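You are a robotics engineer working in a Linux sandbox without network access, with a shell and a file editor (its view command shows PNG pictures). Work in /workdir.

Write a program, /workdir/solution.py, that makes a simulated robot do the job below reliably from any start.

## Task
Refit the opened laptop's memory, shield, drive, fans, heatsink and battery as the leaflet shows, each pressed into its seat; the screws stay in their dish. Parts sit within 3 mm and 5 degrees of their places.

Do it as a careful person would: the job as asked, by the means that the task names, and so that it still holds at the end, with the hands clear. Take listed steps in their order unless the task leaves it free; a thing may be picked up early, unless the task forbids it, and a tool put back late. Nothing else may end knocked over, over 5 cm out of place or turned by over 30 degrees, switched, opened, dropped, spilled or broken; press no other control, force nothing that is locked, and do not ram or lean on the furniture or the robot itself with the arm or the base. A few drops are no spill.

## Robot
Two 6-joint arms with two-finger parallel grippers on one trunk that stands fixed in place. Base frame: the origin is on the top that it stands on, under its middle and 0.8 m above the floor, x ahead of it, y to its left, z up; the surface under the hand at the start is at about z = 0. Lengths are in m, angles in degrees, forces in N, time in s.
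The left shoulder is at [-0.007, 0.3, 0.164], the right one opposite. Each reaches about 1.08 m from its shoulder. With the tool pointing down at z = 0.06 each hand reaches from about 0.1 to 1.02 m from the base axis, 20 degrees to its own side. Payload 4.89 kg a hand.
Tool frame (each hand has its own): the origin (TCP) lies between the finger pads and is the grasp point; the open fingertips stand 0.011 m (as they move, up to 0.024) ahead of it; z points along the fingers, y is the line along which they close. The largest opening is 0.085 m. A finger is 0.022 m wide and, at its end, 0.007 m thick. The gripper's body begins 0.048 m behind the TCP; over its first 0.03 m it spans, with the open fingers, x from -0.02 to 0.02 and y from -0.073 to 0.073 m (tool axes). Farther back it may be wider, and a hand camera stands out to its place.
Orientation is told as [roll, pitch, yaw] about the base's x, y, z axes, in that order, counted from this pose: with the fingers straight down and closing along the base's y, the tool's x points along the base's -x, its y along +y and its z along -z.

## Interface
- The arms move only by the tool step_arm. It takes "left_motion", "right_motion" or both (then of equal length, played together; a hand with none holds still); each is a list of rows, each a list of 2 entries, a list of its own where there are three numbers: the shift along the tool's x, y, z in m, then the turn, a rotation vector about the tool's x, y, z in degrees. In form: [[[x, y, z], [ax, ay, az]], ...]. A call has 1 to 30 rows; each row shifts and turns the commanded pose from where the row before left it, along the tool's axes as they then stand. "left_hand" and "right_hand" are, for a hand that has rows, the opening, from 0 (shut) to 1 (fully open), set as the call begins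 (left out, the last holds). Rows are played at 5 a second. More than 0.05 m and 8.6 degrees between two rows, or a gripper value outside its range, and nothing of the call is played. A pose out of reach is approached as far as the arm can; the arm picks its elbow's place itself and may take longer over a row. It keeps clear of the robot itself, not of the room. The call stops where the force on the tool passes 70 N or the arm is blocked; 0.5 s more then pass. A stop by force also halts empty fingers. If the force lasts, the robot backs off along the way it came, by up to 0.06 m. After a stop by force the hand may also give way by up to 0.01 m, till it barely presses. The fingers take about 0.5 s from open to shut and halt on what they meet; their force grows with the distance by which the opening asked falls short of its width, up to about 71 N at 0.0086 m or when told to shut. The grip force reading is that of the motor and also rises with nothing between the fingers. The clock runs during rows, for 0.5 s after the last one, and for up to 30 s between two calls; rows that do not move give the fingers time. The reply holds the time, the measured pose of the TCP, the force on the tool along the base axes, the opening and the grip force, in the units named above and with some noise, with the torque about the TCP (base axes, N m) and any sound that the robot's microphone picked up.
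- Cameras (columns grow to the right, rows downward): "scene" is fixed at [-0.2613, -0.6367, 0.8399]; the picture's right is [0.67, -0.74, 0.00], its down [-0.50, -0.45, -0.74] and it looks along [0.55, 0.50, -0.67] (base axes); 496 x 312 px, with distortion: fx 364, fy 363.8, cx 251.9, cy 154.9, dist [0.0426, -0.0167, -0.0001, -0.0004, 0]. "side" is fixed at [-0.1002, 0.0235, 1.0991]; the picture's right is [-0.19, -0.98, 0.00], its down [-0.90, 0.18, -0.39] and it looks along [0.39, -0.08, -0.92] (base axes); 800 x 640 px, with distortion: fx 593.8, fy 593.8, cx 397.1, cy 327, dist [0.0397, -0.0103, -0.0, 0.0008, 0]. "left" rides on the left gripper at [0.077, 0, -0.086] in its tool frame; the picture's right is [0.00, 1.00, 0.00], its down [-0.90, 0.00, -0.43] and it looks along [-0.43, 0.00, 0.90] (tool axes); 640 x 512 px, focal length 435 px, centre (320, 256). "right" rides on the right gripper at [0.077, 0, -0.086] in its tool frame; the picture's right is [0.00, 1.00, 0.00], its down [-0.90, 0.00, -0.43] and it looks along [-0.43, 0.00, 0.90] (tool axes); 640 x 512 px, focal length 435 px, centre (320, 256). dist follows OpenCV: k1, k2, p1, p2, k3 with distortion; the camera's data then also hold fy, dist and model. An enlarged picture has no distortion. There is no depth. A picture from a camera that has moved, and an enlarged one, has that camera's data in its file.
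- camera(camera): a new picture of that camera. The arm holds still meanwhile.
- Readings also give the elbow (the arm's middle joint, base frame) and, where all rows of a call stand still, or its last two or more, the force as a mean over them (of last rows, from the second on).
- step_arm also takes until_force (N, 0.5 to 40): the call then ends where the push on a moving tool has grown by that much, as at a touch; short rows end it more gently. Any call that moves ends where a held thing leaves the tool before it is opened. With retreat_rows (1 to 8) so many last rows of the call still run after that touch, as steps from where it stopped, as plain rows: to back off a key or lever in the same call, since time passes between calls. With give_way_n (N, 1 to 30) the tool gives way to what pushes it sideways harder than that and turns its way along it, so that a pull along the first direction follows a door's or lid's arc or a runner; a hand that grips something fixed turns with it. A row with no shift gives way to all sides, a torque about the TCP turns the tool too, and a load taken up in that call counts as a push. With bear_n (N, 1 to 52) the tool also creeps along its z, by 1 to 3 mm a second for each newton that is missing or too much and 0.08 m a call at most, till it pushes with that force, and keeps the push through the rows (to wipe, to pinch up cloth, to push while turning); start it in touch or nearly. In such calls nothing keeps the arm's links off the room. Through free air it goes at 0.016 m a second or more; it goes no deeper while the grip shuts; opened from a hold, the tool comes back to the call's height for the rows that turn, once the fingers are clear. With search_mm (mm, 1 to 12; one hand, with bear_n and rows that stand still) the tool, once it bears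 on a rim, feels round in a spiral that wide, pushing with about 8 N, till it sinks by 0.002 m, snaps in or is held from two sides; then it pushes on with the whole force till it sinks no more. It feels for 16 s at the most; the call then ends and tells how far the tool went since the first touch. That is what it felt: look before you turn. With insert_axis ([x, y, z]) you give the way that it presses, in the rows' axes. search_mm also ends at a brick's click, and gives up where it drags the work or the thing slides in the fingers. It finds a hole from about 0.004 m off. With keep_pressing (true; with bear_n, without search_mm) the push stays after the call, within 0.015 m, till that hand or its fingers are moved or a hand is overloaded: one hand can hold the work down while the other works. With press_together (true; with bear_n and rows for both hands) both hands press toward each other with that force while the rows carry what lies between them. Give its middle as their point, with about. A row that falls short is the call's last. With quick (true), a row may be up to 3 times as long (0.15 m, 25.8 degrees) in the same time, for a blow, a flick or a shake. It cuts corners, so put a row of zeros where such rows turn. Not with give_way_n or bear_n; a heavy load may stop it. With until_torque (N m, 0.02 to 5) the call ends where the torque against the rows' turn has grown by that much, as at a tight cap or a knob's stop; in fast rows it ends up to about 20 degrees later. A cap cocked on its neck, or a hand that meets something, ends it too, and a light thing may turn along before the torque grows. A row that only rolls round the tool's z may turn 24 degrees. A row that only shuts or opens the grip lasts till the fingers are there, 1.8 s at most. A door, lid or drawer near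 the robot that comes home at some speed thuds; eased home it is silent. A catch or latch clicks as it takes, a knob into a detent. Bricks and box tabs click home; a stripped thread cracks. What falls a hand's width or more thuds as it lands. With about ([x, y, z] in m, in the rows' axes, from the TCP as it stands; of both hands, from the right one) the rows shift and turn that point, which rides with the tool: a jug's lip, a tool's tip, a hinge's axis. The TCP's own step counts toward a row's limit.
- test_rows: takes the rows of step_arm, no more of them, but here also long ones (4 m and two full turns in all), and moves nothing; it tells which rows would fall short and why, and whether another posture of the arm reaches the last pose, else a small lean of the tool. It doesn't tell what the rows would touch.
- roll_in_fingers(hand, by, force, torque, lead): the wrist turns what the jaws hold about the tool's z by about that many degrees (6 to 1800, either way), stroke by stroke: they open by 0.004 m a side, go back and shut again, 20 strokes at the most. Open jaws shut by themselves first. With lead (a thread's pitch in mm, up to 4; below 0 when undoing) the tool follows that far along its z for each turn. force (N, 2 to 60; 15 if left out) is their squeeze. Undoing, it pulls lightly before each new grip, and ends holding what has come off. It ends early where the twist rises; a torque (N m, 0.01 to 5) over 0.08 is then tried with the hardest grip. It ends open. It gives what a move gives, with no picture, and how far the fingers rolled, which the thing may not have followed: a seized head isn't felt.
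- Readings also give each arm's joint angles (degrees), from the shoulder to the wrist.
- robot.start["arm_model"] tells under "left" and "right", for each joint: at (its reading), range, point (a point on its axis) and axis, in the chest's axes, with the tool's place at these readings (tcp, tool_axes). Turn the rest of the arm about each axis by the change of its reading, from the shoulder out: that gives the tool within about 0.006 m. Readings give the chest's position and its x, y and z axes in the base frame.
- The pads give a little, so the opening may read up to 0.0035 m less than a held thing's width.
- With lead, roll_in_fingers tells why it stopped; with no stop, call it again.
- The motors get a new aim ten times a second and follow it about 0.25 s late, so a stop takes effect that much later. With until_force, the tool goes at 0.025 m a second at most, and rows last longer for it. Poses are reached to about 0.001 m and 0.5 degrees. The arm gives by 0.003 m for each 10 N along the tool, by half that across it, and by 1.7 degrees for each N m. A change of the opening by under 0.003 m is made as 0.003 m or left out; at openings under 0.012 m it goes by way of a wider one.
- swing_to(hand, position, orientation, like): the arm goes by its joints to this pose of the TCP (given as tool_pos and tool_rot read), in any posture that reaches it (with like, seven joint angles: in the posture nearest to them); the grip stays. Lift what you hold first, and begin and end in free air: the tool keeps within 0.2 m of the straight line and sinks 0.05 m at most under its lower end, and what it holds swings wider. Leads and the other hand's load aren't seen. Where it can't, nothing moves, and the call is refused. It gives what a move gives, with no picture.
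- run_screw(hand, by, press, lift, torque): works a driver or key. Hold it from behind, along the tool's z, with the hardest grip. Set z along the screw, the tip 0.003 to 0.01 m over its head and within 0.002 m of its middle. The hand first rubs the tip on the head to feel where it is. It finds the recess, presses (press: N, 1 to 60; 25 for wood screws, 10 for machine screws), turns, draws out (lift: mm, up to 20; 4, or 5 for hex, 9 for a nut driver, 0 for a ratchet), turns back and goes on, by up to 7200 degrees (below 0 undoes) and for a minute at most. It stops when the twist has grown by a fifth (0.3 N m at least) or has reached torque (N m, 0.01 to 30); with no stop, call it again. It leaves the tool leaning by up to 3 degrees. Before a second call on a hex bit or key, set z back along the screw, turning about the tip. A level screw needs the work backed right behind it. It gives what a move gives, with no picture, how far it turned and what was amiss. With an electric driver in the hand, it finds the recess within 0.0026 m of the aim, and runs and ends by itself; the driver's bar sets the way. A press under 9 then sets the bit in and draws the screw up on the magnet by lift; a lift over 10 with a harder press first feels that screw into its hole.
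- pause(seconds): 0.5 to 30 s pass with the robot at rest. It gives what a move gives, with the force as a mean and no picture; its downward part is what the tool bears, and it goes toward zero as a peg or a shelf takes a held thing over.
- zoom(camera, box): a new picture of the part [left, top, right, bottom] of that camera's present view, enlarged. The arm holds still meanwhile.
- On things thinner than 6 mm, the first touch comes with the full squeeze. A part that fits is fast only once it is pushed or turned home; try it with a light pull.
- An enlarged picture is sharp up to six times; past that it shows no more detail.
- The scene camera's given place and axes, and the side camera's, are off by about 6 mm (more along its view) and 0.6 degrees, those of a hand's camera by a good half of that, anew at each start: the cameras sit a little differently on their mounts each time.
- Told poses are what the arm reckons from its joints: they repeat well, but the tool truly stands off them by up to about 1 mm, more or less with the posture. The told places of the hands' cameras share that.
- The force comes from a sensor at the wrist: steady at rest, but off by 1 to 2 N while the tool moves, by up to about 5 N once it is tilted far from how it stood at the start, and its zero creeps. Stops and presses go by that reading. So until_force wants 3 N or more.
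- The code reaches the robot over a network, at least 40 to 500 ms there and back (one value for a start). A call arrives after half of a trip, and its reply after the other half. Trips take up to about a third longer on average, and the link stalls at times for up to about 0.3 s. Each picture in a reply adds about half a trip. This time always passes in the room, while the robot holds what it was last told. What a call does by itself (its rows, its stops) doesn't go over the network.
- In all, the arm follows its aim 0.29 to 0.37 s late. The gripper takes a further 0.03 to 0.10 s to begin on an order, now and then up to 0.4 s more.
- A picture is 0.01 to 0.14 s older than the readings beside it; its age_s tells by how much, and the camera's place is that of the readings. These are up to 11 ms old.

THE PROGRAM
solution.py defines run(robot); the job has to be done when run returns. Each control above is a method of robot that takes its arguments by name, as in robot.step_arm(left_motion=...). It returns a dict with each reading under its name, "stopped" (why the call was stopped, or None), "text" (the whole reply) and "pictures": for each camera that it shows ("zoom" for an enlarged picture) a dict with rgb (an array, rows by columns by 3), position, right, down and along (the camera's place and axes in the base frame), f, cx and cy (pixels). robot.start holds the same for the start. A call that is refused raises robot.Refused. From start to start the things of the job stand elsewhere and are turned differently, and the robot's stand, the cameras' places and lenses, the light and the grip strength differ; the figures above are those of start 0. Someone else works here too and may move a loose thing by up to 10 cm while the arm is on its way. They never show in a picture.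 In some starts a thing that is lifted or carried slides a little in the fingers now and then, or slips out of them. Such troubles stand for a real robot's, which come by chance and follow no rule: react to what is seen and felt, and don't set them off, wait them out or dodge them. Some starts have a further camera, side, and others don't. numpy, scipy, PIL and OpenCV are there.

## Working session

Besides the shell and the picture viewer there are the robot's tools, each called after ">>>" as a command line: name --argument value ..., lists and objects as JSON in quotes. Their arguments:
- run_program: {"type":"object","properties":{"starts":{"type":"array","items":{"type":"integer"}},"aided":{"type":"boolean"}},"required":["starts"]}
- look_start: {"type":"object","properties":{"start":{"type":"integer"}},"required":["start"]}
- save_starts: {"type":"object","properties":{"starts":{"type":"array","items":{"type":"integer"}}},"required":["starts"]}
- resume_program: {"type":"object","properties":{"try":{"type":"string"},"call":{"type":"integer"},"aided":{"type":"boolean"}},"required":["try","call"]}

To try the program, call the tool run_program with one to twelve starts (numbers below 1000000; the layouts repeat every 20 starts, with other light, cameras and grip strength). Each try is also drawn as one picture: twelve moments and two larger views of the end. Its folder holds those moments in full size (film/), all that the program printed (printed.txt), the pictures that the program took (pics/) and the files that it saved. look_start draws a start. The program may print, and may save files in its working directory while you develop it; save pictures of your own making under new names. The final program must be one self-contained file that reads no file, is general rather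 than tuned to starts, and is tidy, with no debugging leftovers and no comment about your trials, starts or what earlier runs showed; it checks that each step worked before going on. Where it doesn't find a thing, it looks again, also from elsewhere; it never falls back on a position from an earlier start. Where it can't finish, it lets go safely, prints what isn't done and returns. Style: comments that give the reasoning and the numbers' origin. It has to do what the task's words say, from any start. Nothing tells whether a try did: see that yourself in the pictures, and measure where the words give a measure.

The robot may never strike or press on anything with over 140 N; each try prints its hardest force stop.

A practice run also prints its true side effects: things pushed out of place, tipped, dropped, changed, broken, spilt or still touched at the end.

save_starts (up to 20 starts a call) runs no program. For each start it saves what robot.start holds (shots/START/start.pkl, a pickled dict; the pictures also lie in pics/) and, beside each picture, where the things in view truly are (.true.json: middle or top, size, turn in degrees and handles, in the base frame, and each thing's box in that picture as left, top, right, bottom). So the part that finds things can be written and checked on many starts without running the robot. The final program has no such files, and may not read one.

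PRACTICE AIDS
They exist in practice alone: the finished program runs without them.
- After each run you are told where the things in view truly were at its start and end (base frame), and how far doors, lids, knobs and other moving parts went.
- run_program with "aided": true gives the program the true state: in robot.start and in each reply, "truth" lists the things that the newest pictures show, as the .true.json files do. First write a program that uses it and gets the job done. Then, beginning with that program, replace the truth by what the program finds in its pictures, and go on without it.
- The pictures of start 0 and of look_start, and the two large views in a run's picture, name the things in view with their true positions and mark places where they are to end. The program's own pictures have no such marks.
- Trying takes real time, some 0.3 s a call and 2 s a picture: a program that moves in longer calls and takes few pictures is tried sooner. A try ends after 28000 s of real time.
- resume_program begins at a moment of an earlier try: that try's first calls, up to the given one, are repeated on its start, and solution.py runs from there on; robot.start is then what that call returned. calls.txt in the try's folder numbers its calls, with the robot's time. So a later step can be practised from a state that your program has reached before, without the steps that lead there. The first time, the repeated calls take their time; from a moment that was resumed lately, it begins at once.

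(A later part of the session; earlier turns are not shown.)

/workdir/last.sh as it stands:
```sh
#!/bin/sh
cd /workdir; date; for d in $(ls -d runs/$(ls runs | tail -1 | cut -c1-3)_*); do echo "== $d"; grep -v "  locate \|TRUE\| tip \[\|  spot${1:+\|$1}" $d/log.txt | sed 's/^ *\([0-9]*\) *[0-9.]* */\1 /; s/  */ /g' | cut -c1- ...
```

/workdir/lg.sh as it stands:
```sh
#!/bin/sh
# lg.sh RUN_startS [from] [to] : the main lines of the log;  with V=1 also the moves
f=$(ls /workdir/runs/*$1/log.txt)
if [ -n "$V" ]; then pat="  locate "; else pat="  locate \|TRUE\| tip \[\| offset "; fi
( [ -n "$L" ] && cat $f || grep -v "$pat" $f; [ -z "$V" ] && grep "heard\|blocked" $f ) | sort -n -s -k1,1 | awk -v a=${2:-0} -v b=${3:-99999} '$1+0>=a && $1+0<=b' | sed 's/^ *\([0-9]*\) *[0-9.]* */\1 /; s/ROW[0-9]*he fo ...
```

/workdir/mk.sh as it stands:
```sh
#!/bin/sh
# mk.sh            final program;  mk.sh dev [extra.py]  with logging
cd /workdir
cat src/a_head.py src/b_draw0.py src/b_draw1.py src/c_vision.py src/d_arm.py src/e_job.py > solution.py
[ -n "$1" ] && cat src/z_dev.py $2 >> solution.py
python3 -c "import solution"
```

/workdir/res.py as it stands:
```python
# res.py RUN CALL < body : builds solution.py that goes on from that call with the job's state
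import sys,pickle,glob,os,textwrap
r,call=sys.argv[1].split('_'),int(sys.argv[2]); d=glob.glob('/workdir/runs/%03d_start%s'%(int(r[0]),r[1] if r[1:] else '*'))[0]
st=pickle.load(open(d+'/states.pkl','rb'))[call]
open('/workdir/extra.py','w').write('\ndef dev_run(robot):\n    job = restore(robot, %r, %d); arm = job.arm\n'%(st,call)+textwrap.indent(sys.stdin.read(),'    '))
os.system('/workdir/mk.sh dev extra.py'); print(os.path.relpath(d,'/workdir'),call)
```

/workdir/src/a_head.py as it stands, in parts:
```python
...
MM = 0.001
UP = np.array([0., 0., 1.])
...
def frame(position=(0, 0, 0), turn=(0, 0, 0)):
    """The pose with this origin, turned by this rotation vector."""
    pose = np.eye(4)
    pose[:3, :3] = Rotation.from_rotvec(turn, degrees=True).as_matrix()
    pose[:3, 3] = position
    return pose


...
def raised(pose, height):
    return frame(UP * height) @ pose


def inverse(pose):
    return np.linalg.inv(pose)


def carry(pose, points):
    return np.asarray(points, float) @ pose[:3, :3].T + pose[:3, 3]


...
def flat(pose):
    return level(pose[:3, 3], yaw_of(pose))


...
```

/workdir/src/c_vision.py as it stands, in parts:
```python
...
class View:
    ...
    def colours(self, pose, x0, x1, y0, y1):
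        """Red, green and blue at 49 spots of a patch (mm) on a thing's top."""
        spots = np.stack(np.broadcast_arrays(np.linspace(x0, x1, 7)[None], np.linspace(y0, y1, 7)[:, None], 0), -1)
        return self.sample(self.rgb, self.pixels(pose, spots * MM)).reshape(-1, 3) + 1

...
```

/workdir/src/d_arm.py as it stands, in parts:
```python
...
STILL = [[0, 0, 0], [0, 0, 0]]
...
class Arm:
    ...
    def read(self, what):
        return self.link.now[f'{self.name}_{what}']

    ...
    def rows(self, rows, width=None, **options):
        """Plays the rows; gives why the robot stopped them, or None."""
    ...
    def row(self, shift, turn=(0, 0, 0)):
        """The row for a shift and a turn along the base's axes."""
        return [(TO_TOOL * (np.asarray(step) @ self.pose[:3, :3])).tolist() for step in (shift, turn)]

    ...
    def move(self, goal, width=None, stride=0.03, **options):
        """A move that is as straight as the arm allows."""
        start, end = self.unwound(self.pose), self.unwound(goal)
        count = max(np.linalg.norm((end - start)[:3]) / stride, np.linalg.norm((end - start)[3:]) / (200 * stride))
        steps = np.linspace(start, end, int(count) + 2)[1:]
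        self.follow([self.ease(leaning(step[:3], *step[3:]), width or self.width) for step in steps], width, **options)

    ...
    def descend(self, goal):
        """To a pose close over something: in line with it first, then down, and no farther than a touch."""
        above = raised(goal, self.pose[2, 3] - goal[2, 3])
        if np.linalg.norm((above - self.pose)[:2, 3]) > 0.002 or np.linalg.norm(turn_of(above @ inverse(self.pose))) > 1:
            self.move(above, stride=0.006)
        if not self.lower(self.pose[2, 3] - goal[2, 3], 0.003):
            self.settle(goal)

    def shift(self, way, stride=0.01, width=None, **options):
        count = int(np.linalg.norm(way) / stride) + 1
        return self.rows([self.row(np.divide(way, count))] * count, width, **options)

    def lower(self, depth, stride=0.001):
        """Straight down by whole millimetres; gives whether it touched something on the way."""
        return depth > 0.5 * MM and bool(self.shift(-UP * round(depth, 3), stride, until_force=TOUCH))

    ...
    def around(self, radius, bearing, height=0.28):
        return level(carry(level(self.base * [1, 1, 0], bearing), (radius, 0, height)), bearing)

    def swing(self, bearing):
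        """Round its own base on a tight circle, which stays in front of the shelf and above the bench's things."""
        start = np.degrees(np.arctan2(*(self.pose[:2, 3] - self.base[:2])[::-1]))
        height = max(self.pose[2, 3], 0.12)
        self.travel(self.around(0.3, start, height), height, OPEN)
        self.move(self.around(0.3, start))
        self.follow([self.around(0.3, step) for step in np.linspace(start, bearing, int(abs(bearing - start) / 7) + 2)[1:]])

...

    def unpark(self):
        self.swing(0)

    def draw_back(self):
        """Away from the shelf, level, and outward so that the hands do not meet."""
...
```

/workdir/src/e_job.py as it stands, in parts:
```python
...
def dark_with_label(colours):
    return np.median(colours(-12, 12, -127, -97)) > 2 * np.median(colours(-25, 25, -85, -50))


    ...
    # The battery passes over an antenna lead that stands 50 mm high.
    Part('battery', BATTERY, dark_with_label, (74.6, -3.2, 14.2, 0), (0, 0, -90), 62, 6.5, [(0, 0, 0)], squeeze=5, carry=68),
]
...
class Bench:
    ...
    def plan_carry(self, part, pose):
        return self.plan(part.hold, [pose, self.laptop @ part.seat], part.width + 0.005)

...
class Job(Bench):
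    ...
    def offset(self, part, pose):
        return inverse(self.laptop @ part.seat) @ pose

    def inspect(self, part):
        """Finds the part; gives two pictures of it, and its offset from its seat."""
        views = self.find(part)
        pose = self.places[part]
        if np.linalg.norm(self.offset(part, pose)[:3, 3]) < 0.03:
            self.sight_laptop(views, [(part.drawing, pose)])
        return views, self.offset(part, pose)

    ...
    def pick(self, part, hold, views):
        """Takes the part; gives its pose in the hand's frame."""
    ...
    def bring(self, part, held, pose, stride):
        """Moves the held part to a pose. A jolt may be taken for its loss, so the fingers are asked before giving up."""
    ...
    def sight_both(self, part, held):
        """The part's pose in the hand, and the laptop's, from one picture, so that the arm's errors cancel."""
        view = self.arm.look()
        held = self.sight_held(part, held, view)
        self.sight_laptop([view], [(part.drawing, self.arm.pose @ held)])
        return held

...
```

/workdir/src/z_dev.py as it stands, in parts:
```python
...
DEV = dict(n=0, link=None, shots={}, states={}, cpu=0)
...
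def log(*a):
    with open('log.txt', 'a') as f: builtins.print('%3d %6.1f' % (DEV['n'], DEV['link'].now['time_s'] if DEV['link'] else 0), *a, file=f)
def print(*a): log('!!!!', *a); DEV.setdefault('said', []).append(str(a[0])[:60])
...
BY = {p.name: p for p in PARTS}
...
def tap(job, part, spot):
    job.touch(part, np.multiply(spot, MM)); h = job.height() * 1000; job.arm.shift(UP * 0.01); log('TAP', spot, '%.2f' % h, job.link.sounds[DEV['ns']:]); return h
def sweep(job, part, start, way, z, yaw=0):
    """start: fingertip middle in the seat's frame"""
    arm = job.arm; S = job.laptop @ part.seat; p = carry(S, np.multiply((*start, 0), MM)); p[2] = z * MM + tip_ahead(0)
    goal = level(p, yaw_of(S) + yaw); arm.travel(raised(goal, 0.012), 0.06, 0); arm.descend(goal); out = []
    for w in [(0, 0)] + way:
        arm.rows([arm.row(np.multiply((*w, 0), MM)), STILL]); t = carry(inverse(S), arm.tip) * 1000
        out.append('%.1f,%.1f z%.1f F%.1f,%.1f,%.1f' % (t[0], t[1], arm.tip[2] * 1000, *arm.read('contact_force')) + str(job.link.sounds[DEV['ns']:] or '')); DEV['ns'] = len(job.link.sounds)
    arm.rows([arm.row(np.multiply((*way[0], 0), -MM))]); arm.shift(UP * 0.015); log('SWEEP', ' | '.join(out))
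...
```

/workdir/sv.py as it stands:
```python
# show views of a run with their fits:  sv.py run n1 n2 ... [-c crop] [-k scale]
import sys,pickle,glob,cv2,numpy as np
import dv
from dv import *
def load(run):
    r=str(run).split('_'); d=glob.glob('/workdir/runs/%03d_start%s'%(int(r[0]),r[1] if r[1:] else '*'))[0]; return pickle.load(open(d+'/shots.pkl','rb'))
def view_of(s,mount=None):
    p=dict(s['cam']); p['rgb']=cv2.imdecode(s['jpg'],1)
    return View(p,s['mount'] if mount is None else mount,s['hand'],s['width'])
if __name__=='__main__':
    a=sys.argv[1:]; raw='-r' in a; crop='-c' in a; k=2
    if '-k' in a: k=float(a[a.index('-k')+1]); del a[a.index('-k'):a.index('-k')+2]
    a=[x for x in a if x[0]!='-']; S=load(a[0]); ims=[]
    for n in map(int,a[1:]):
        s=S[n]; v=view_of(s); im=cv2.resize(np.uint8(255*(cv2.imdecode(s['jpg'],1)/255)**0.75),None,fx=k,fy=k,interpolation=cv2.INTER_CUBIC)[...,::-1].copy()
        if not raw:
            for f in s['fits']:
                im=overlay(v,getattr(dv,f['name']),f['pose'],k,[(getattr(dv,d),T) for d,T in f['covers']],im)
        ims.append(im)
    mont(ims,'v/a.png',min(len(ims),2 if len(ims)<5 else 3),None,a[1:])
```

View /workdir/v/a.png

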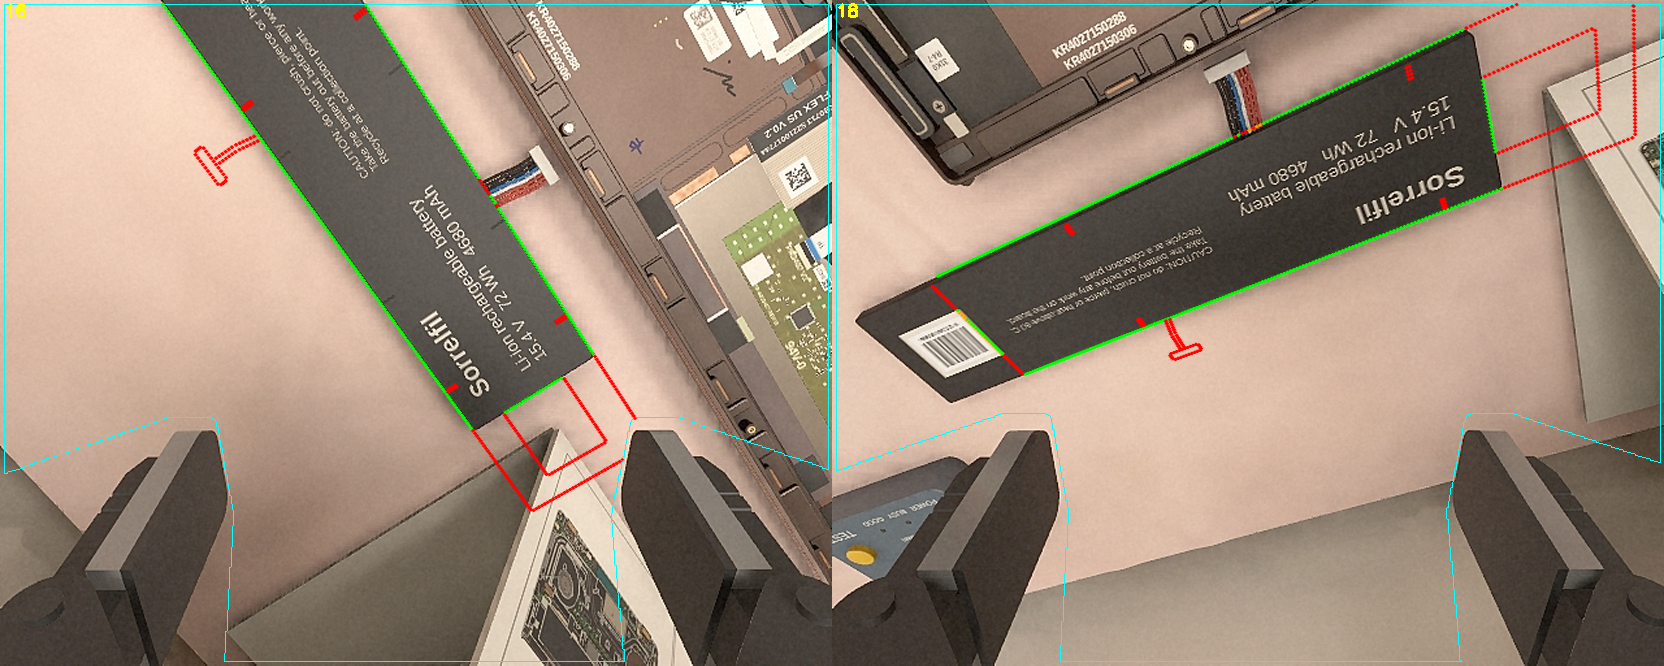

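View /workdir/runs/057_start6/film.png

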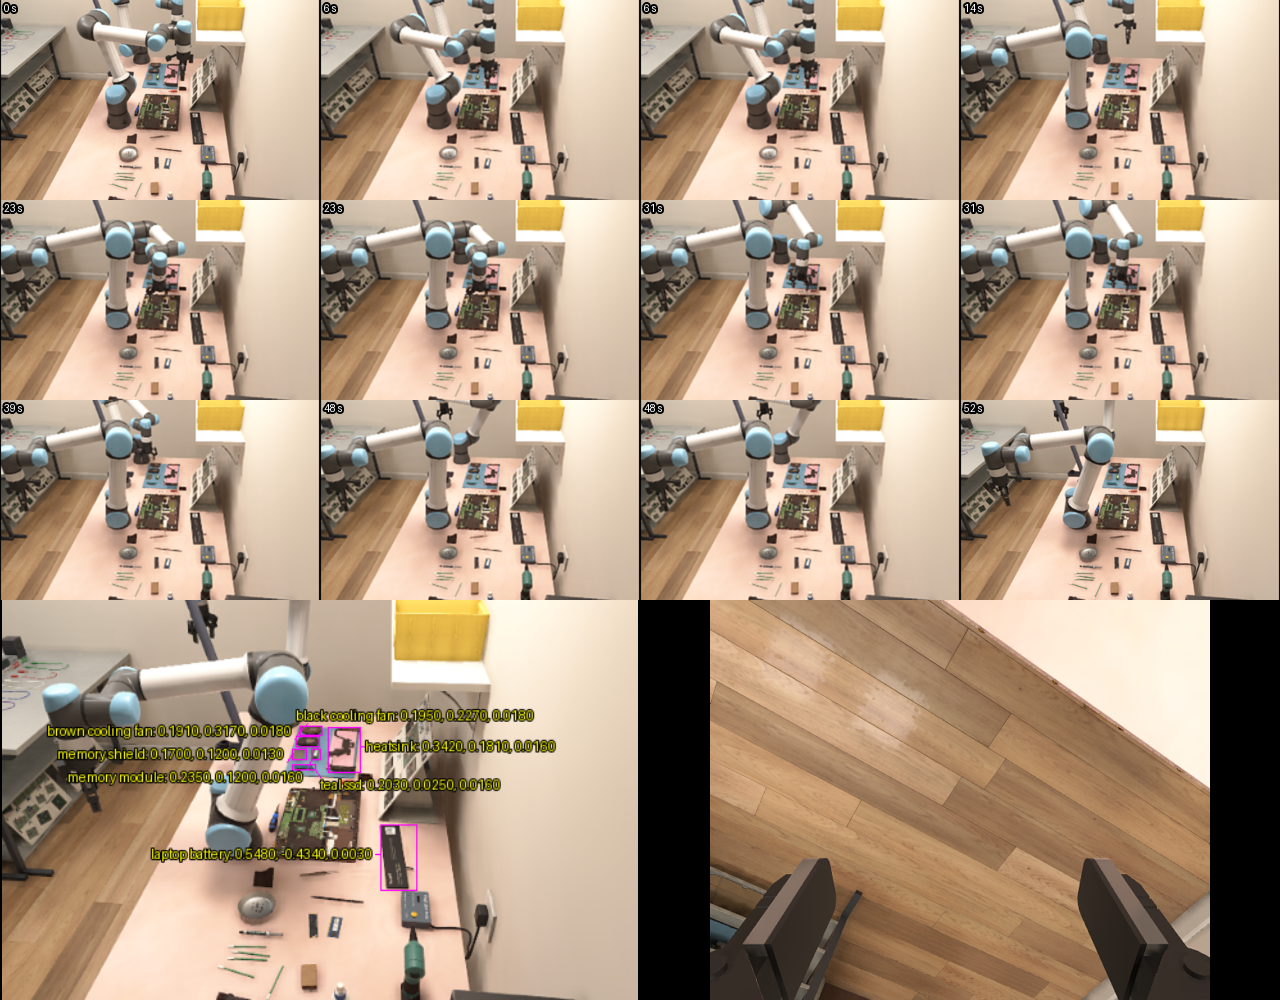

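```bash
cd /workdir && cat runs/057_start6/calls.txt | head -30; cat runs/057_start0/calls.txt | sed -n 14,28p; python3 - <<'EOF'
import pickle
for s in (0,6,16,2,12):
    d=pickle.load(open(f'shots/{s}/start.pkl','rb'))
    print(s, d['chest position'], d['right_tool_pos'], d['right_tool_rot'], d['right_joint angles'], d['left_tool_pos'], d['left_joint angles'], d['arm_model']['right']['point'][0], d['arm_model']['right']['range'])
EOF
```

```text
1 1.4 s step_arm
2 3.4 s step_arm
3 4.9 s step_arm
4 6.3 s step_arm
5 11.2 s step_arm
6 14.0 s step_arm
7 18.1 s step_arm
8 18.5 s camera
9 22.8 s step_arm
10 23.1 s camera
11 27.0 s step_arm
12 27.4 s camera
13 31.3 s step_arm
14 31.7 s camera
15 38.9 s step_arm
16 41.0 s step_arm
17 47.8 s step_arm
18 50.4 s step_arm
19 52.1 s step_arm
14 32.7 s camera
15 36.8 s step_arm
16 37.2 s camera
17 41.3 s step_arm
18 41.7 s camera
19 47.5 s step_arm
20 49.0 s step_arm
21 49.3 s camera
22 52.1 s step_arm
23 53.4 s step_arm
24 54.8 s step_arm
25 56.1 s step_arm
26 57.4 s step_arm
27 60.8 s step_arm
28 62.5 s step_arm
0 [-0.0001, -0.0, 0.1639] [0.5993, -0.4874, 0.3401] [0.0, 0.0, -0.1] [-21.4, 4.7, 0.0, 86.1, 90.8, 90.0, -21.3] [0.3778, 0.0881, 0.3368] [29.3, -7.1, 0.0, 98.1, 91.0, 90.0, 29.2] [0.06, -0.42, 0.0] [[-170.0, 170.0], [-95.0, 112.0], [0.0, 0.0], [2.0, 164.0], [-66.0, 273.0], [-170.0, 170.0], [-175.0, 175.0]]
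6 [-0.0001, -0.0001, 0.1638] [0.4392, -0.3495, 0.3073] [0.1, -0.1, 0.0] [-9.8, -17.8, 0.0, 110.7, 92.9, 89.9, -9.8] [0.3801, 0.0786, 0.3289] [30.2, -5.9, 0.0, 98.2, 92.4, 90.0, 30.2] [0.06, -0.42, 0.0] [[-170.0, 170.0], [-95.0, 112.0], [0.0, 0.0], [2.0, 164.0], [-66.0, 273.0], [-170.0, 170.0], [-175.0, 175.0]]
16 [-0.0001, 0.0001, 0.164] [0.3921, -0.2676, 0.3101] [0.0, 0.0, 0.0] [3.1, -21.0, 0.0, 112.2, 91.3, 90.0, 3.1] [0.3864, 0.0384, 0.322] [34.0, -1.0, 0.0, 94.6, 93.6, 90.0, 34.0] [0.06, -0.42, 0.0] [[-170.0, 170.0], [-95.0, 112.0], [0.0, 0.0], [2.0, 164.0], [-66.0, 273.0], [-170.0, 170.0], [-175.0, 175.0]]
2 [-0.0001, 0.0, 0.164] [0.3873, 0.0336, 0.3266] [0.0, 0.0, 0.0] [40.3, 6.9, 0.0, 85.6, 92.6, 90.0, 40.4] [0.3506, 0.8936, 0.285] [-72.5, 7.0, 0.0, 91.5, 98.4, 90.0, -72.6] [0.06, -0.42, 0.0] [[-170.0, 170.0], [-95.0, 112.0], [0.0, 0.0], [2.0, 164.0], [-66.0, 273.0], [-170.0, 170.0], [-175.0, 175.0]]
12 [0.0001, -0.0002, 0.164] [0.3851, 0.0492, 0.3423] [0.0, 0.1, -0.1] [41.7, 8.5, 0.0, 81.5, 89.9, 89.9, 41.8] [0.2078, 0.9176, 0.3357] [-88.4, 1.3, 0.0, 90.3, 91.6, 90.0, -88.4] [0.06, -0.42, 0.0] [[-170.0, 170.0], [-95.0, 112.0], [0.0, 0.0], [2.0, 164.0], [-66.0, 273.0], [-170.0, 170.0], [-175.0, 175.0]]
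```

```bash
cd /workdir && python3 - <<'EOF'
import re
p='src/d_arm.py'; s=open(p).read()
s=s.replace("""    def unpark(self):
        self.swing(0)
""","""    def unpark(self):
        self.move(self.around(0.3, 125 * self.side))
        self.swing(0)
""")
open(p,'w').write(s)
p='src/e_job.py'; s=open(p).read()
s=s.replace("""    return np.median(colours(-12, 12, -127, -97)) > 2 * np.median(colours(-25, 25, -85, -50))
""","""    body = [np.median(colours(-25, 25, y, y + 5)) for y in (-139, -90, 134)]  # beyond and before the label, other end
    return np.median(colours(-12, 12, -127, -97)) > 2 * max(body)
""")
s=s.replace("(74.6, -3.2, 14.2, 0)","(72.8, -3.1, 14.7, 0)")
open(p,'w').write(s)
EOF
cat >> src/z_dev.py <<'EOF'
def feelings(job, what):
    arm = job.arm; t = carry(inverse(job.laptop), arm.tip) * 1000
    log('   FEEL', what, 'tip %.2f %.2f %.2f' % tuple(t), arm.read('tool_rot'), 'F', arm.read('contact_force'), 'T', arm.read('torque'), job.link.sounds[DEV['ns']:] or ''); DEV['ns'] = len(job.link.sounds)
EOF
python3 res.py 35_12 281 <<'EOF'
H = BY['heatsink']; views, off = job.inspect(H); _, hold = job.plan_carry(H, job.places[H]); held = job.pick(H, hold, views)
start, seat = flat(arm.pose @ held), job.laptop @ H.seat
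for stop in [frame((min(0, seat[0, 3] - start[0, 3]), 0, 0)) @ start, raised(seat, 0.04)]: job.bring(H, held, stop, 0.02)
held = job.sight_both(H, held)
arm.descend(raised(job.laptop @ H.seat, 0.012) @ inverse(held)); held = job.sight_both(H, held)
for bias in (0.5, -0.6, 1.5, 0.5):
    for _ in range(2):
        arm.descend(raised(job.laptop @ H.seat @ frame((0, bias * MM, 0)), 0.006) @ inverse(held)); held = job.sight_both(H, held)
    off = job.offset(H, arm.pose @ held)
    arm.rows([STILL] * 4); feelings(job, 'above')
    t = arm.lower(off[2, 3] - H.release); arm.rows([STILL] * 4); feelings(job, 'down %s' % t)
    for dy in (1, -1, -1, 1):
        arm.rows([arm.row((0, dy * MM, 0))] + [STILL] * 4); feelings(job, 'dy %d' % dy)
    job.sight_both(H, held)
    arm.shift(UP * 0.008, 0.002); held = job.sight_both(H, held)
EOF
```

```text
runs/035_start12 281
```

>>> resume_program --try "runs/035_start12" --call 281 --aided true

```text
start 12: the program ran to its end; ended at 688 s after 105 calls; force stops 0; side effects: heatsink is still touched; picture: runs/058_start12/film.png
truly, at the start (base frame, m): memory module middle [0.281, 0.48, 0.016], turned -89.0 degrees; memory shield middle [0.216, 0.479, 0.013], turned -89.0 degrees; teal ssd middle [0.251, 0.385, 0.016], turned 1.0 degrees; brown cooling fan middle [0.233, 0.677, 0.018], turned -89.0 degrees; black cooling fan middle [0.239, 0.586, 0.018], turned -89.0 degrees; heatsink middle [0.387, 0.543, 0.016], turned -89.0 degrees; laptop battery middle [0.524, -0.08, 0.005], turned -90.0 degrees; keyboard connector latch middle [0.365, 0.036, 0.012], turned to -0.0 degrees (shut 0.0, open 90.0); touchpad connector latch middle [0.364, 0.074, 0.012], turned to -0.0 degrees (shut 0.0, open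 90.0); keyboard ribbon cable middle [0.388, 0.036, 0.009], turned to -0.0 degrees (shut 0.0, open 50.0); touchpad ribbon cable middle [0.388, 0.073, 0.009], turned to -0.0 degrees (shut 0.0, open 50.0); backlight ribbon cable middle [0.376, 0.011, 0.01], turned to -0.0 degrees (shut 0.0, open 50.0); sensor ribbon cable middle [0.377, 0.0, 0.01], turned to -0.0 degrees (shut 0.0, open 50.0); opened laptop middle [0.348, 0.05, 0.012], turned -90.0 degrees; usb board connector latch middle [0.364, -0.029, 0.012], turned to -0.0 degrees (shut 0.0, open 90.0); laptop lid middle [0.349, 0.05, 0.003], turned to -0.0 degrees (shut 0.0, open 135.0)
truly, at the end (base frame, m): memory module middle [0.276, 0.08, 0.012], turned -89.0 degrees; memory shield middle [0.274, 0.08, 0.012], turned -90.0 degrees; teal ssd middle [0.238, 0.046, 0.012], turned -90.0 degrees; brown cooling fan middle [0.321, 0.167, 0.011], turned -89.0 degrees; black cooling fan middle [0.324, -0.059, 0.011], turned -89.0 degrees; heatsink middle [0.312, 0.05, 0.026], turned -90.0 degrees; laptop battery middle [0.524, -0.08, 0.005], turned -90.0 degrees; right fan wheel middle [0.332, -0.065, 0.011], turned to 0.4 degrees (shut 0.0, open 360.0); blue precision screwdriver middle [0.202, 0.063, 0.011], turned 1.0 degrees; usb board connector latch middle [0.364, -0.03, 0.012], turned to -0.0 degrees (shut 0.0, open 90.0); sensor connector latch middle [0.365, -0.001, 0.012], turned to -0.0 degrees (shut 0.0, open 90.0); backlight connector latch middle [0.365, 0.01, 0.012], turned to -0.0 degrees (shut 0.0, open 90.0); opened laptop middle [0.348, 0.049, 0.012], turned -90.0 degrees; usb board ribbon cable middle [0.381, -0.031, 0.009], turned to -0.0 degrees (shut 0.0, open 50.0); sensor ribbon cable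 middle [0.377, -0.001, 0.01], turned to -0.0 degrees (shut 0.0, open 50.0); backlight ribbon cable middle [0.376, 0.01, 0.01], turned to -0.0 degrees (shut 0.0, open 50.0)
truly, parts that move: keyboard connector latch turns from 0 (shut) to 90 (open) degrees: -0 at the start, -0 to -0 on the way, -0 at the end; touchpad connector latch turns from 0 (shut) to 90 (open) degrees: -0 at the start, -0 to -0 on the way, -0 at the end; keyboard ribbon cable turns from 0 (shut) to 50 (open) degrees: -0 at the start, -0 to -0 on the way, 0 at the end; touchpad ribbon cable turns from 0 (shut) to 50 (open) degrees: -0 at the start, -0 to -0 on the way, -0 at the end; backlight ribbon cable turns from 0 (shut) to 50 (open) degrees: -0 at the start, -0 to -0 on the way, -0 at the end; sensor ribbon cable turns from 0 (shut) to 50 (open) degrees: -0 at the start, -0 to -0 on the way, -0 at the end; usb board connector latch turns from 0 (shut) to 90 (open) degrees: -0 at the start, -0 to -0 on the way, -0 at the end; laptop lid turns from 0 (shut) to 135 (open) degrees: -0 at the start, -0 to -0 on the way, -0 at the end
real 296 s; 0 troubles; ssssspspsps 5 seated
```

```bash
cd /workdir && ./last.sh
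```

```text
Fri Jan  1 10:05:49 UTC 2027
== runs/058_start12
291 INSPECT heatsink left (76.22 492.70 5.90 | -0.80 0.47 0.84)
291 >> pick heatsink
303 offset heatsink (1.38 0.53 39.08 | -0.18 0.37 0.44) held (86.13 -45.67 -19.82 | -0.43 0.66 -90.57)
310 offset heatsink (0.02 -0.75 12.16 | -0.09 0.34 -0.18) held (85.86 -45.60 -19.63 | -0.16 1.12 -90.65)
316 offset heatsink (0.10 0.16 7.05 | -0.05 0.39 -0.07) held (85.84 -45.41 -19.49 | 0.14 1.37 -90.63)
322 offset heatsink (0.76 0.31 5.15 | 0.06 0.38 -0.16) held (85.94 -45.54 -19.43 | 0.37 1.44 -90.58)
323 FEEL above tip -81.87 -87.84 12.79 [-0.8, -0.6, 90.7] F [-0.3, -0.2, 0.0] T [-0.12, -0.05, -0.08] ['pop', 'snap']
325 FEEL down True tip -81.77 -87.98 12.69 [-0.8, -0.5, 90.8] F [-0.5, 0.0, 0.7] T [-0.08, -0.04, -0.02] 
326 FEEL dy 1 tip -81.97 -87.98 12.79 [-0.8, -0.5, 90.8] F [-1.5, -3.0, 0.3] T [-0.06, -0.05, -0.02] 
327 FEEL dy -1 tip -82.01 -87.98 12.79 [-0.7, -0.5, 90.9] F [-0.5, 0.5, 0.2] T [-0.14, -0.01, 0.0] 
328 FEEL dy -1 tip -81.91 -88.28 12.69 [-0.7, -0.5, 90.9] F [0.3, 3.4, 0.4] T [-0.14, 0.01, 0.01] 
329 FEEL dy 1 tip -82.01 -88.28 12.79 [-0.7, -0.5, 90.9] F [-0.4, 0.9, 0.2] T [-0.15, 0.01, 0.05] 
330 offset heatsink (0.08 0.06 5.08 | 0.13 0.50 0.14) held (86.07 -45.75 -19.48 | 0.52 1.32 -90.60)
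332 offset heatsink (-0.11 0.47 13.02 | 0.07 0.55 0.13) held (86.03 -45.75 -19.44 | 0.50 1.41 -90.63)
337 offset heatsink (-0.09 0.05 6.44 | 0.06 0.17 0.14) held (86.14 -45.71 -19.41 | 0.58 1.52 -90.58)
342 offset heatsink (-0.31 -0.14 6.30 | 0.15 0.24 0.28) held (86.23 -45.49 -19.40 | 0.70 1.51 -90.49)
343 FEEL above tip -82.01 -88.77 13.72 [-1.2, -0.5, 91.0] F [0.0, 6.1, -0.8] T [0.04, -0.22, 0.2] ['pop', 'snap']
345 FEEL down True tip -82.11 -89.01 12.71 [-1.2, -0.4, 90.9] F [-0.9, 3.5, 0.8] T [0.12, -0.2, 0.23] 
346 FEEL dy 1 tip -82.90 -88.41 12.82 [-1.2, -0.4, 90.7] F [-1.8, 1.2, 1.1] T [0.1, -0.29, 0.11] 
347 FEEL dy -1 tip -82.25 -88.81 12.91 [-1.1, -0.4, 90.9] F [-0.5, 4.1, 1.0] T [0.02, -0.19, 0.17] 
348 FEEL dy -1 tip -82.15 -89.11 12.81 [-1.1, -0.4, 90.9] F [0.1, 6.7, 1.5] T [0.07, -0.2, 0.23] 
349 FEEL dy 1 tip -82.15 -89.11 12.81 [-1.1, -0.4, 90.9] F [0.3, 6.4, 1.2] T [0.04, -0.16, 0.24] 
350 offset heatsink (-0.46 -0.24 5.16 | 0.08 0.43 0.39) held (86.16 -44.94 -19.34 | 0.81 1.57 -90.28)
352 offset heatsink (0.10 -1.87 12.43 | -0.32 0.51 -0.22) held (86.15 -45.53 -19.44 | 0.72 1.48 -90.40)
355 offset heatsink (-0.44 1.18 6.85 | 0.02 -0.02 -0.25) held (85.96 -45.41 -19.37 | 0.70 1.74 -90.55)
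361 offset heatsink (0.32 2.19 5.82 | -0.26 0.09 -0.33) held (86.20 -45.92 -19.36 | 0.33 1.96 -90.72)
362 FEEL above tip -82.45 -86.11 12.77 [-1.4, -0.6, 90.6] F [0.2, 0.5, 2.7] T [-0.21, -0.04, 0.03] 
364 FEEL down True tip -82.50 -86.07 12.87 [-1.3, -0.7, 90.6] F [-0.9, 0.4, 0.6] T [-0.12, -0.11, 0.02] 
365 FEEL dy 1 tip -82.49 -86.11 12.87 [-1.3, -0.6, 90.6] F [-1.3, -3.2, -0.6] T [-0.14, -0.09, 0.0] 
366 FEEL dy -1 tip -82.50 -86.07 12.87 [-1.3, -0.7, 90.6] F [-1.0, 0.4, -0.3] T [-0.14, -0.12, 0.03] 
367 FEEL dy -1 tip -82.70 -87.16 12.77 [-1.3, -0.7, 90.7] F [-0.8, 0.5, -0.3] T [-0.19, -0.06, 0.03] 
368 FEEL dy 1 tip -82.60 -86.27 12.77 [-1.3, -0.7, 90.6] F [-1.6, 0.6, 0.0] T [-0.19, -0.09, 0.02] 
369 offset heatsink (0.07 2.03 5.93 | -0.37 0.06 -0.28) held (86.22 -45.77 -19.35 | 0.05 2.01 -90.68)
371 offset heatsink (0.12 1.78 13.79 | -0.30 -0.09 -0.31) held (86.08 -45.90 -19.38 | 0.06 1.92 -90.72)
373 offset heatsink (-0.38 1.99 5.90 | -0.48 -0.17 -0.27) held (86.20 -45.48 -19.40 | -0.22 1.91 -90.66)
376 offset heatsink (-0.28 0.67 6.71 | -0.01 -0.39 0.24) held (86.27 -45.73 -19.45 | -0.42 1.76 -90.63)
377 FEEL above tip -82.13 -88.00 12.94 [-1.3, -1.2, 91.1] F [-0.7, 1.1, 0.6] T [-0.25, -0.01, 0.01] 
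379 FEEL down True tip -82.03 -88.10 12.94 [-1.3, -1.2, 91.1] F [-0.5, 1.1, 1.0] T [-0.22, 0.0, 0.01] ['pop']
380 FEEL dy 1 tip -81.93 -86.12 13.15 [-1.3, -1.4, 91.1] F [-1.0, -0.4, 0.5] T [-0.22, -0.11, 0.01] ['snap']
381 FEEL dy -1 tip -82.03 -87.21 12.95 [-1.3, -1.4, 91.1] F [-1.3, 1.1, 0.1] T [-0.22, -0.15, 0.04] 
382 FEEL dy -1 tip -82.43 -88.11 12.95 [-1.3, -1.4, 91.1] F [-1.2, 0.9, -0.1] T [-0.22, -0.14, 0.03] 
383 FEEL dy 1 tip -82.13 -87.32 12.95 [-1.3, -1.4, 91.0] F [-1.6, 0.6, -0.2] T [-0.3, -0.16, -0.01] 
384 offset heatsink (-0.19 1.02 7.10 | 0.09 -0.64 0.15) held (86.11 -45.63 -19.48 | -0.70 1.64 -90.60)
386 offset heatsink (-0.46 1.21 14.95 | 0.11 -0.54 0.13) held (85.87 -45.82 -19.44 | -0.69 1.78 -90.74)
```

```bash
cd /workdir && python3 - <<'EOF'
import pickle
S=pickle.load(open('runs/058_start12/shots.pkl','rb'))
for n,s in S.items():
    for t in s['truth'] or []:
        if t['name']=='heatsink': print(n,{k:v for k,v in t.items() if k not in('name','box','size','boxes')})
EOF
V=1 L=1 ./lg.sh 058_start12 303 325 | grep -v TRUE; python3 sv.py 58_12 322 350 -k 1.4
```

```text
283 {'centre': [0.387, 0.543, 0.016], 'yaw': -89.0, 'tilt': 1, 'foot_top_z': [0.01, 0.022]}
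285 {'centre': [0.387, 0.543, 0.016], 'yaw': -89.0, 'tilt': 1, 'foot_top_z': [0.01, 0.022]}
287 {'centre': [0.387, 0.543, 0.016], 'yaw': -89.0, 'tilt': 1, 'foot_top_z': [0.01, 0.022]}
289 {'centre': [0.387, 0.543, 0.016], 'yaw': -89.0, 'tilt': 1, 'foot_top_z': [0.01, 0.022]}
291 {'centre': [0.387, 0.543, 0.016], 'yaw': -89.0, 'tilt': 1, 'foot_top_z': [0.01, 0.022]}
294 {'centre': [0.387, 0.543, 0.016], 'yaw': -89.0, 'tilt': 1, 'foot_top_z': [0.01, 0.022]}
300 {'centre': [0.387, 0.542, 0.05], 'yaw': -89.0, 'tilt': 1, 'foot_top_z': [0.044, 0.055]}
303 {'centre': [0.314, 0.05, 0.05], 'yaw': -89.0, 'tilt': 0, 'foot_top_z': [0.045, 0.055]}
310 {'centre': [0.312, 0.049, 0.023], 'yaw': -90.0, 'tilt': 0, 'foot_top_z': [0.018, 0.027]}
316 {'centre': [0.312, 0.05, 0.018], 'yaw': -90.0, 'tilt': 1, 'foot_top_z': [0.014, 0.022]}
322 {'centre': [0.313, 0.05, 0.016], 'yaw': -90.0, 'tilt': 1, 'foot_top_z': [0.011, 0.02]}
330 {'centre': [0.312, 0.049, 0.016], 'yaw': -90.0, 'tilt': 1, 'foot_top_z': [0.011, 0.02]}
332 {'centre': [0.312, 0.05, 0.024], 'yaw': -90.0, 'tilt': 1, 'foot_top_z': [0.019, 0.028]}
337 {'centre': [0.312, 0.049, 0.017], 'yaw': -90.0, 'tilt': 1, 'foot_top_z': [0.012, 0.022]}
342 {'centre': [0.312, 0.048, 0.017], 'yaw': -90.0, 'tilt': 1, 'foot_top_z': [0.012, 0.022]}
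350 {'centre': [0.311, 0.048, 0.016], 'yaw': -89.0, 'tilt': 1, 'foot_top_z': [0.011, 0.021]}
352 {'centre': [0.312, 0.046, 0.022], 'yaw': -90.0, 'tilt': 1, 'foot_top_z': [0.015, 0.029]}
355 {'centre': [0.311, 0.05, 0.017], 'yaw': -90.0, 'tilt': 2, 'foot_top_z': [0.012, 0.023]}
361 {'centre': [0.312, 0.051, 0.018], 'yaw': -90.0, 'tilt': 5, 'foot_top_z': [0.007, 0.029]}
369 {'centre': [0.312, 0.05, 0.018], 'yaw': -90.0, 'tilt': 5, 'foot_top_z': [0.007, 0.029]}
371 {'centre': [0.312, 0.05, 0.026], 'yaw': -90.0, 'tilt': 5, 'foot_top_z': [0.015, 0.037]}
373 {'centre': [0.312, 0.05, 0.018], 'yaw': -90.0, 'tilt': 5, 'foot_top_z': [0.008, 0.028]}
376 {'centre': [0.312, 0.049, 0.018], 'yaw': -90.0, 'tilt': 4, 'foot_top_z': [0.01, 0.027]}
384 {'centre': [0.312, 0.049, 0.018], 'yaw': -90.0, 'tilt': 4, 'foot_top_z': [0.008, 0.027]}
386 {'centre': [0.312, 0.05, 0.026], 'yaw': -90.0, 'tilt': 4, 'foot_top_z': [0.016, 0.035]}
303 locate HEATSINK [303] (314.04 50.12 53.03 | -0.30 0.35 0.53) 0.56 moved (0.10 -0.17 0.10 | -0.30 0.18 -0.02)
303 locate LAPTOP [303] (350.59 51.11 -0.14 | -0.12 -0.02 -0.10) 0.87 moved (-0.04 0.00 0.24 | -0.02 -0.01 -0.02)
303 offset heatsink (1.38 0.53 39.08 | -0.18 0.37 0.44) held (86.13 -45.67 -19.82 | -0.43 0.66 -90.57)
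305 left dn tip [267.92 -36.54 21.13] [-0.3, -0.6, 90.6] F [-1.0, 0.0, -0.8] w 0.0157 36.9 
310 locate HEATSINK [310] (312.40 48.63 26.01 | -0.21 0.32 -0.05) 0.63 moved (-0.06 -0.27 0.18 | -0.12 0.47 -0.08)
310 locate LAPTOP [310] (350.29 50.98 -0.24 | -0.12 -0.02 -0.07) 0.85 moved (-0.30 -0.13 -0.10 | -0.00 -0.00 0.03)
310 offset heatsink (0.02 -0.75 12.16 | -0.09 0.34 -0.18) held (85.86 -45.60 -19.63 | -0.16 1.12 -90.65)
311 left dn tip [267.89 -37.72 13.74] [-0.7, -0.9, 90.6] F [-0.9, 1.2, 2.2] w 0.0157 36.6 
316 locate HEATSINK [316] (312.56 49.68 20.78 | -0.18 0.36 0.06) 0.60 moved (-0.19 -0.03 0.13 | 0.03 0.34 0.02)
316 locate LAPTOP [316] (350.37 51.13 -0.35 | -0.13 -0.03 -0.07) 0.87 moved (0.08 0.15 -0.11 | -0.01 -0.01 0.01)
316 offset heatsink (0.10 0.16 7.05 | -0.05 0.39 -0.07) held (85.84 -45.41 -19.49 | 0.14 1.37 -90.63)
317 left dn tip [267.75 -36.84 13.33] [-0.6, -0.6, 90.7] F [-0.6, 0.6, 0.2] w 0.0157 36.2 
319 left {} tip [269.25 -36.74 13.84] [-1.3, -0.6, 90.7] F [-0.5, 0.5, -0.4] w 0.016 36.9 ['heard: pop']
320 left {} tip [268.38 -36.46 12.74] [-0.9, -0.8, 90.4] F [-0.9, 0.4, 0.5] w 0.016 36.9 ['heard: snap']
322 locate HEATSINK [322] (313.10 49.80 18.91 | -0.08 0.35 0.01) 0.60 moved (0.13 0.10 0.07 | 0.10 0.20 0.05)
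322 locate LAPTOP [322] (350.25 51.12 -0.33 | -0.14 -0.03 -0.03) 0.86 moved (-0.12 -0.01 0.02 | -0.01 0.00 0.04)
322 offset heatsink (0.76 0.31 5.15 | 0.06 0.38 -0.16) held (85.94 -45.54 -19.43 | 0.37 1.44 -90.58)
323 FEEL above tip -81.87 -87.84 12.79 [-0.8, -0.6, 90.7] F [-0.3, -0.2, 0.0] T [-0.12, -0.05, -0.08] ['pop', 'snap']
324 left dn tip [268.44 -36.78 12.53] [-0.8, -0.5, 90.8] F [-0.3, -0.1, 0.6] w 0.0157 37.1 ['touch']
325 FEEL down True tip -81.77 -87.98 12.69 [-0.8, -0.5, 90.8] F [-0.5, 0.0, 0.7] T [-0.08, -0.04, -0.02] 
```

View /workdir/v/a.png

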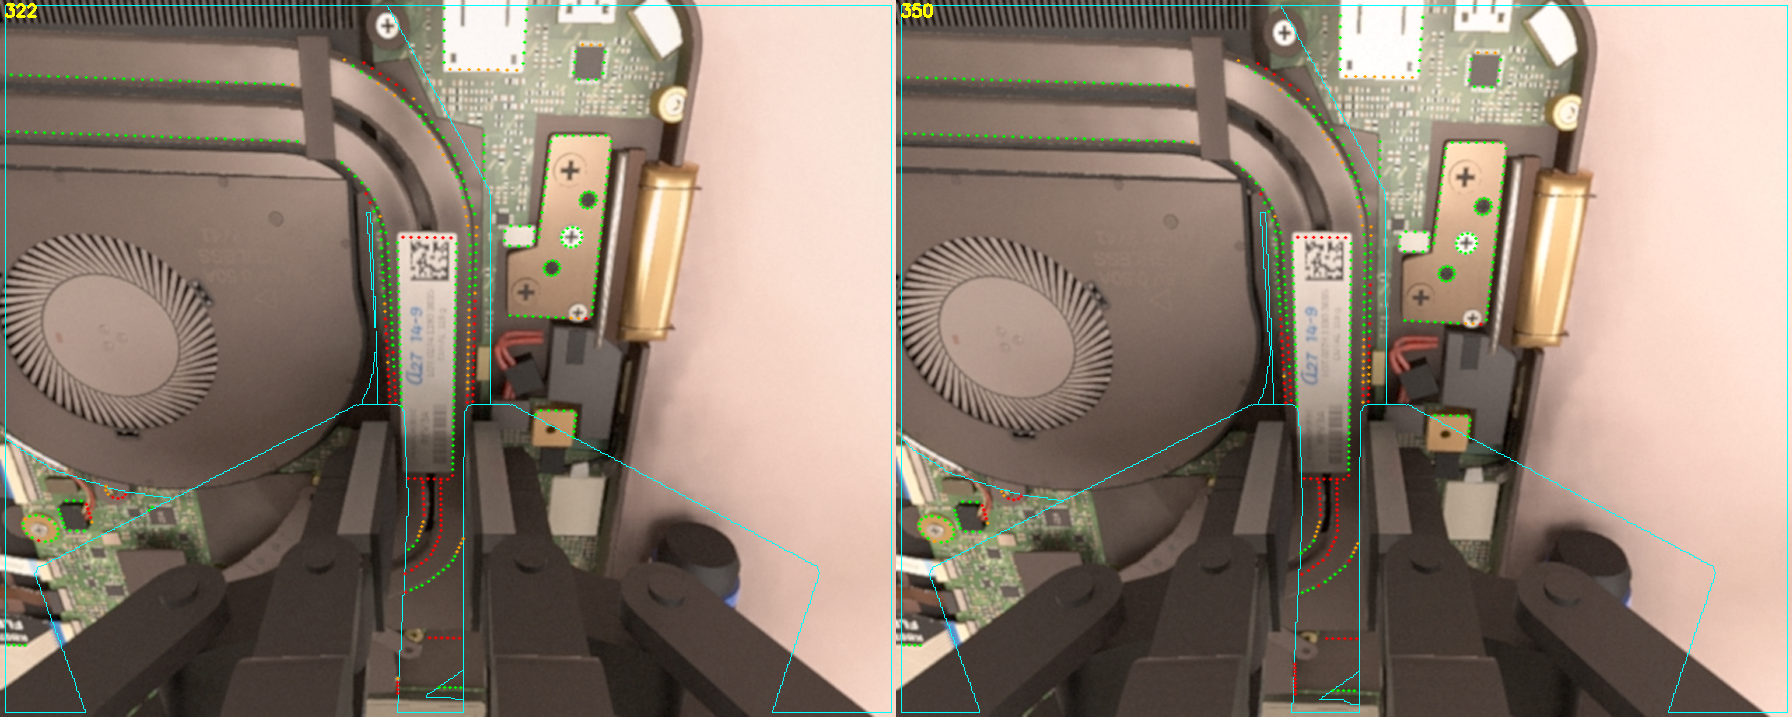

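```bash
cd /workdir && grep "PRESSED\|INSPECT\|TAP\|>>\|SWEEP\|PROBE\|offset\|!!!!" runs/052_start12/log.txt | sed 's/^ *\([0-9]*\) *[0-9.]* */\1 /; s/  */ /g' | cut -c1-200; echo; grep "PRESSED\|INSPECT\|TAP\|>>\|SWEEP\|PROBE\|!!!!" runs/054_start12/log.txt | sed 's/^ *\([0-9]*\) *[0-9.]* */\1 /; s/  */ /g' | cut -c1-330; python3 - <<'EOF'
import pickle
S=pickle.load(open('runs/052_start12/shots.pkl','rb'))
for n,s in S.items():
    for t in s['truth'] or []:
        if t['name']=='heatsink' and n>295: print(n,t['tilt'],t['foot_top_z'],end='; ')
EOF
```

```text
291 INSPECT heatsink left (76.19 492.91 5.57 | -0.77 0.36 0.83)
291 >> pick heatsink
303 >> place heatsink
306 offset heatsink (0.12 0.06 36.58 | 0.27 -0.20 0.06) held (86.77 -45.48 -19.67 | -1.07 -0.36 -90.44)
311 offset heatsink (-0.14 -0.49 12.49 | -0.11 -0.01 -0.08) held (86.62 -45.60 -19.70 | -1.22 -0.23 -90.59)
315 offset heatsink (-0.02 0.33 4.99 | -0.26 0.14 -0.08) held (86.54 -45.49 -19.78 | -1.40 -0.15 -90.52)
323 INSPECT heatsink left (0.22 -0.21 2.10 | 0.77 -0.26 -0.19)
334 PRESSED heatsink [ 18. 163. 0.3] left -0.6 t:18.43 10:16.51['pop'] 25:15.41 50:15.12 25:15.30 10:15.38 2:15.91 
350 PRESSED heatsink [ 18. -161. 0.3] left 0.4 t:15.39 10:14.53 25:14.41 50:14.19 25:14.43 10:14.49 2:15.45 
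366 PRESSED heatsink [12.5 5. 0.2] left 1.8 t:16.57 10:15.69 25:15.43 50:15.17 25:15.27 10:15.53 2:15.90 
371 INSPECT heatsink left (-0.14 -0.63 1.61 | 0.50 -0.03 -0.44)
371 >> pick heatsink
380 >> place heatsink
383 offset heatsink (0.05 0.13 38.81 | -0.05 0.42 -0.27) held (85.75 -45.58 -21.48 | 0.24 0.40 -90.53)
389 offset heatsink (0.35 0.36 13.00 | 0.23 0.46 -0.33) held (85.84 -45.56 -21.36 | 0.50 0.73 -90.53)
391 offset heatsink (0.39 0.13 7.21 | 0.17 0.54 -0.37) held (85.69 -45.49 -21.36 | 0.51 0.87 -90.57)
400 INSPECT heatsink left (-0.11 -0.44 2.11 | 0.71 -0.24 -0.58)
412 PRESSED heatsink [ 18. 163. 0.3] left -0.6 t:16.99 10:16.51 25:15.23 50:14.80 25:15.00 10:15.32 2:16.21 
425 PRESSED heatsink [ 18. -161. 0.3] left 0.1 t:15.49 10:14.27 25:13.95 50:13.79 25:14.03 10:14.33 2:15.39 
438 PRESSED heatsink [12.5 5. 0.2] left 1.8 t:16.51 10:16.03 25:15.57 50:15.26 25:15.29 10:15.53 2:16.00 
443 INSPECT heatsink left (0.26 -0.54 1.62 | 0.48 0.03 -0.66)
443 >> pick heatsink
454 >> place heatsink
457 offset heatsink (-0.95 0.34 39.66 | -0.07 0.60 0.45) held (86.20 -45.38 -21.24 | 0.28 0.48 -90.44)
462 offset heatsink (0.28 0.05 12.22 | 0.31 0.35 -0.12) held (86.18 -45.73 -21.18 | 0.54 0.66 -90.47)
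464 offset heatsink (0.53 -0.31 6.90 | 0.27 0.33 -0.14) held (86.15 -45.60 -21.24 | 0.64 0.53 -90.48)

366 PROBE 30.1,142.0: 14.0 | 29.6,144.6: 13.8 | 30.3,147.3: 14.0 | 30.7,148.1: 15.1 | 30.9,150.8: 15.9 | 29.3,153.3: 16.0 | 29.8,154.1: 15.8 | 30.2,155.8: 16.3 | 29.7,173.1: 18.7 | 30.0,177.1: 18.4 | 30.0,180.1: 18.1 | 30.5,181.8: 18.8 []
389 PROBE -10.0,163.0: 14.0 | 45.2,163.5: 14.1 | 62.1,162.9: 13.2 | 63.5,162.8: 13.4 | 66.9,163.2: 10.4 | 68.0,163.0: 10.4 | 69.8,162.5: 10.4 ['pop', 'snap']
406 PROBE 31.0,-136.5: 14.7 | 30.1,-140.3: 14.6 | 29.6,-143.5: 14.5 | 30.7,-146.1: 14.7 | 30.8,-149.4: 16.4 ['pop', 'snap']
303 1 [0.043, 0.056]; 306 1 [0.044, 0.052]; 311 1 [0.018, 0.029]; 315 0 [0.013, 0.022]; 321 1 [0.009, 0.019]; 323 1 [0.009, 0.019]; 369 0 [0.009, 0.017]; 371 0 [0.009, 0.017]; 374 0 [0.009, 0.017]; 380 0 [0.046, 0.053]; 383 0 [0.046, 0.053]; 389 0 [0.019, 0.028]; 391 1 [0.012, 0.022]; 398 0 [0.009, 0.018]; 400 0 [0.009, 0.018]; 441 0 [0.009, 0.017]; 443 0 [0.009, 0.017]; 446 0 [0.009, 0.017]; 454 0 [0.046, 0.054]; 457 0 [0.047, 0.054]; 462 1 [0.018, 0.027]; 464 1 [0.011, 0.021]; 
```

```bash
cd /workdir && python3 res.py 52_12 323 <<'EOF'
H = BY['heatsink']
sweep(job, H, (35, 153), [(0, 1)] * 7, 17.0)
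job.inspect(H)
tap(job, H, (18, 165, 0.3)); tap(job, H, (18, -161, 0.3))
EOF
```

```text
runs/052_start12 323
```

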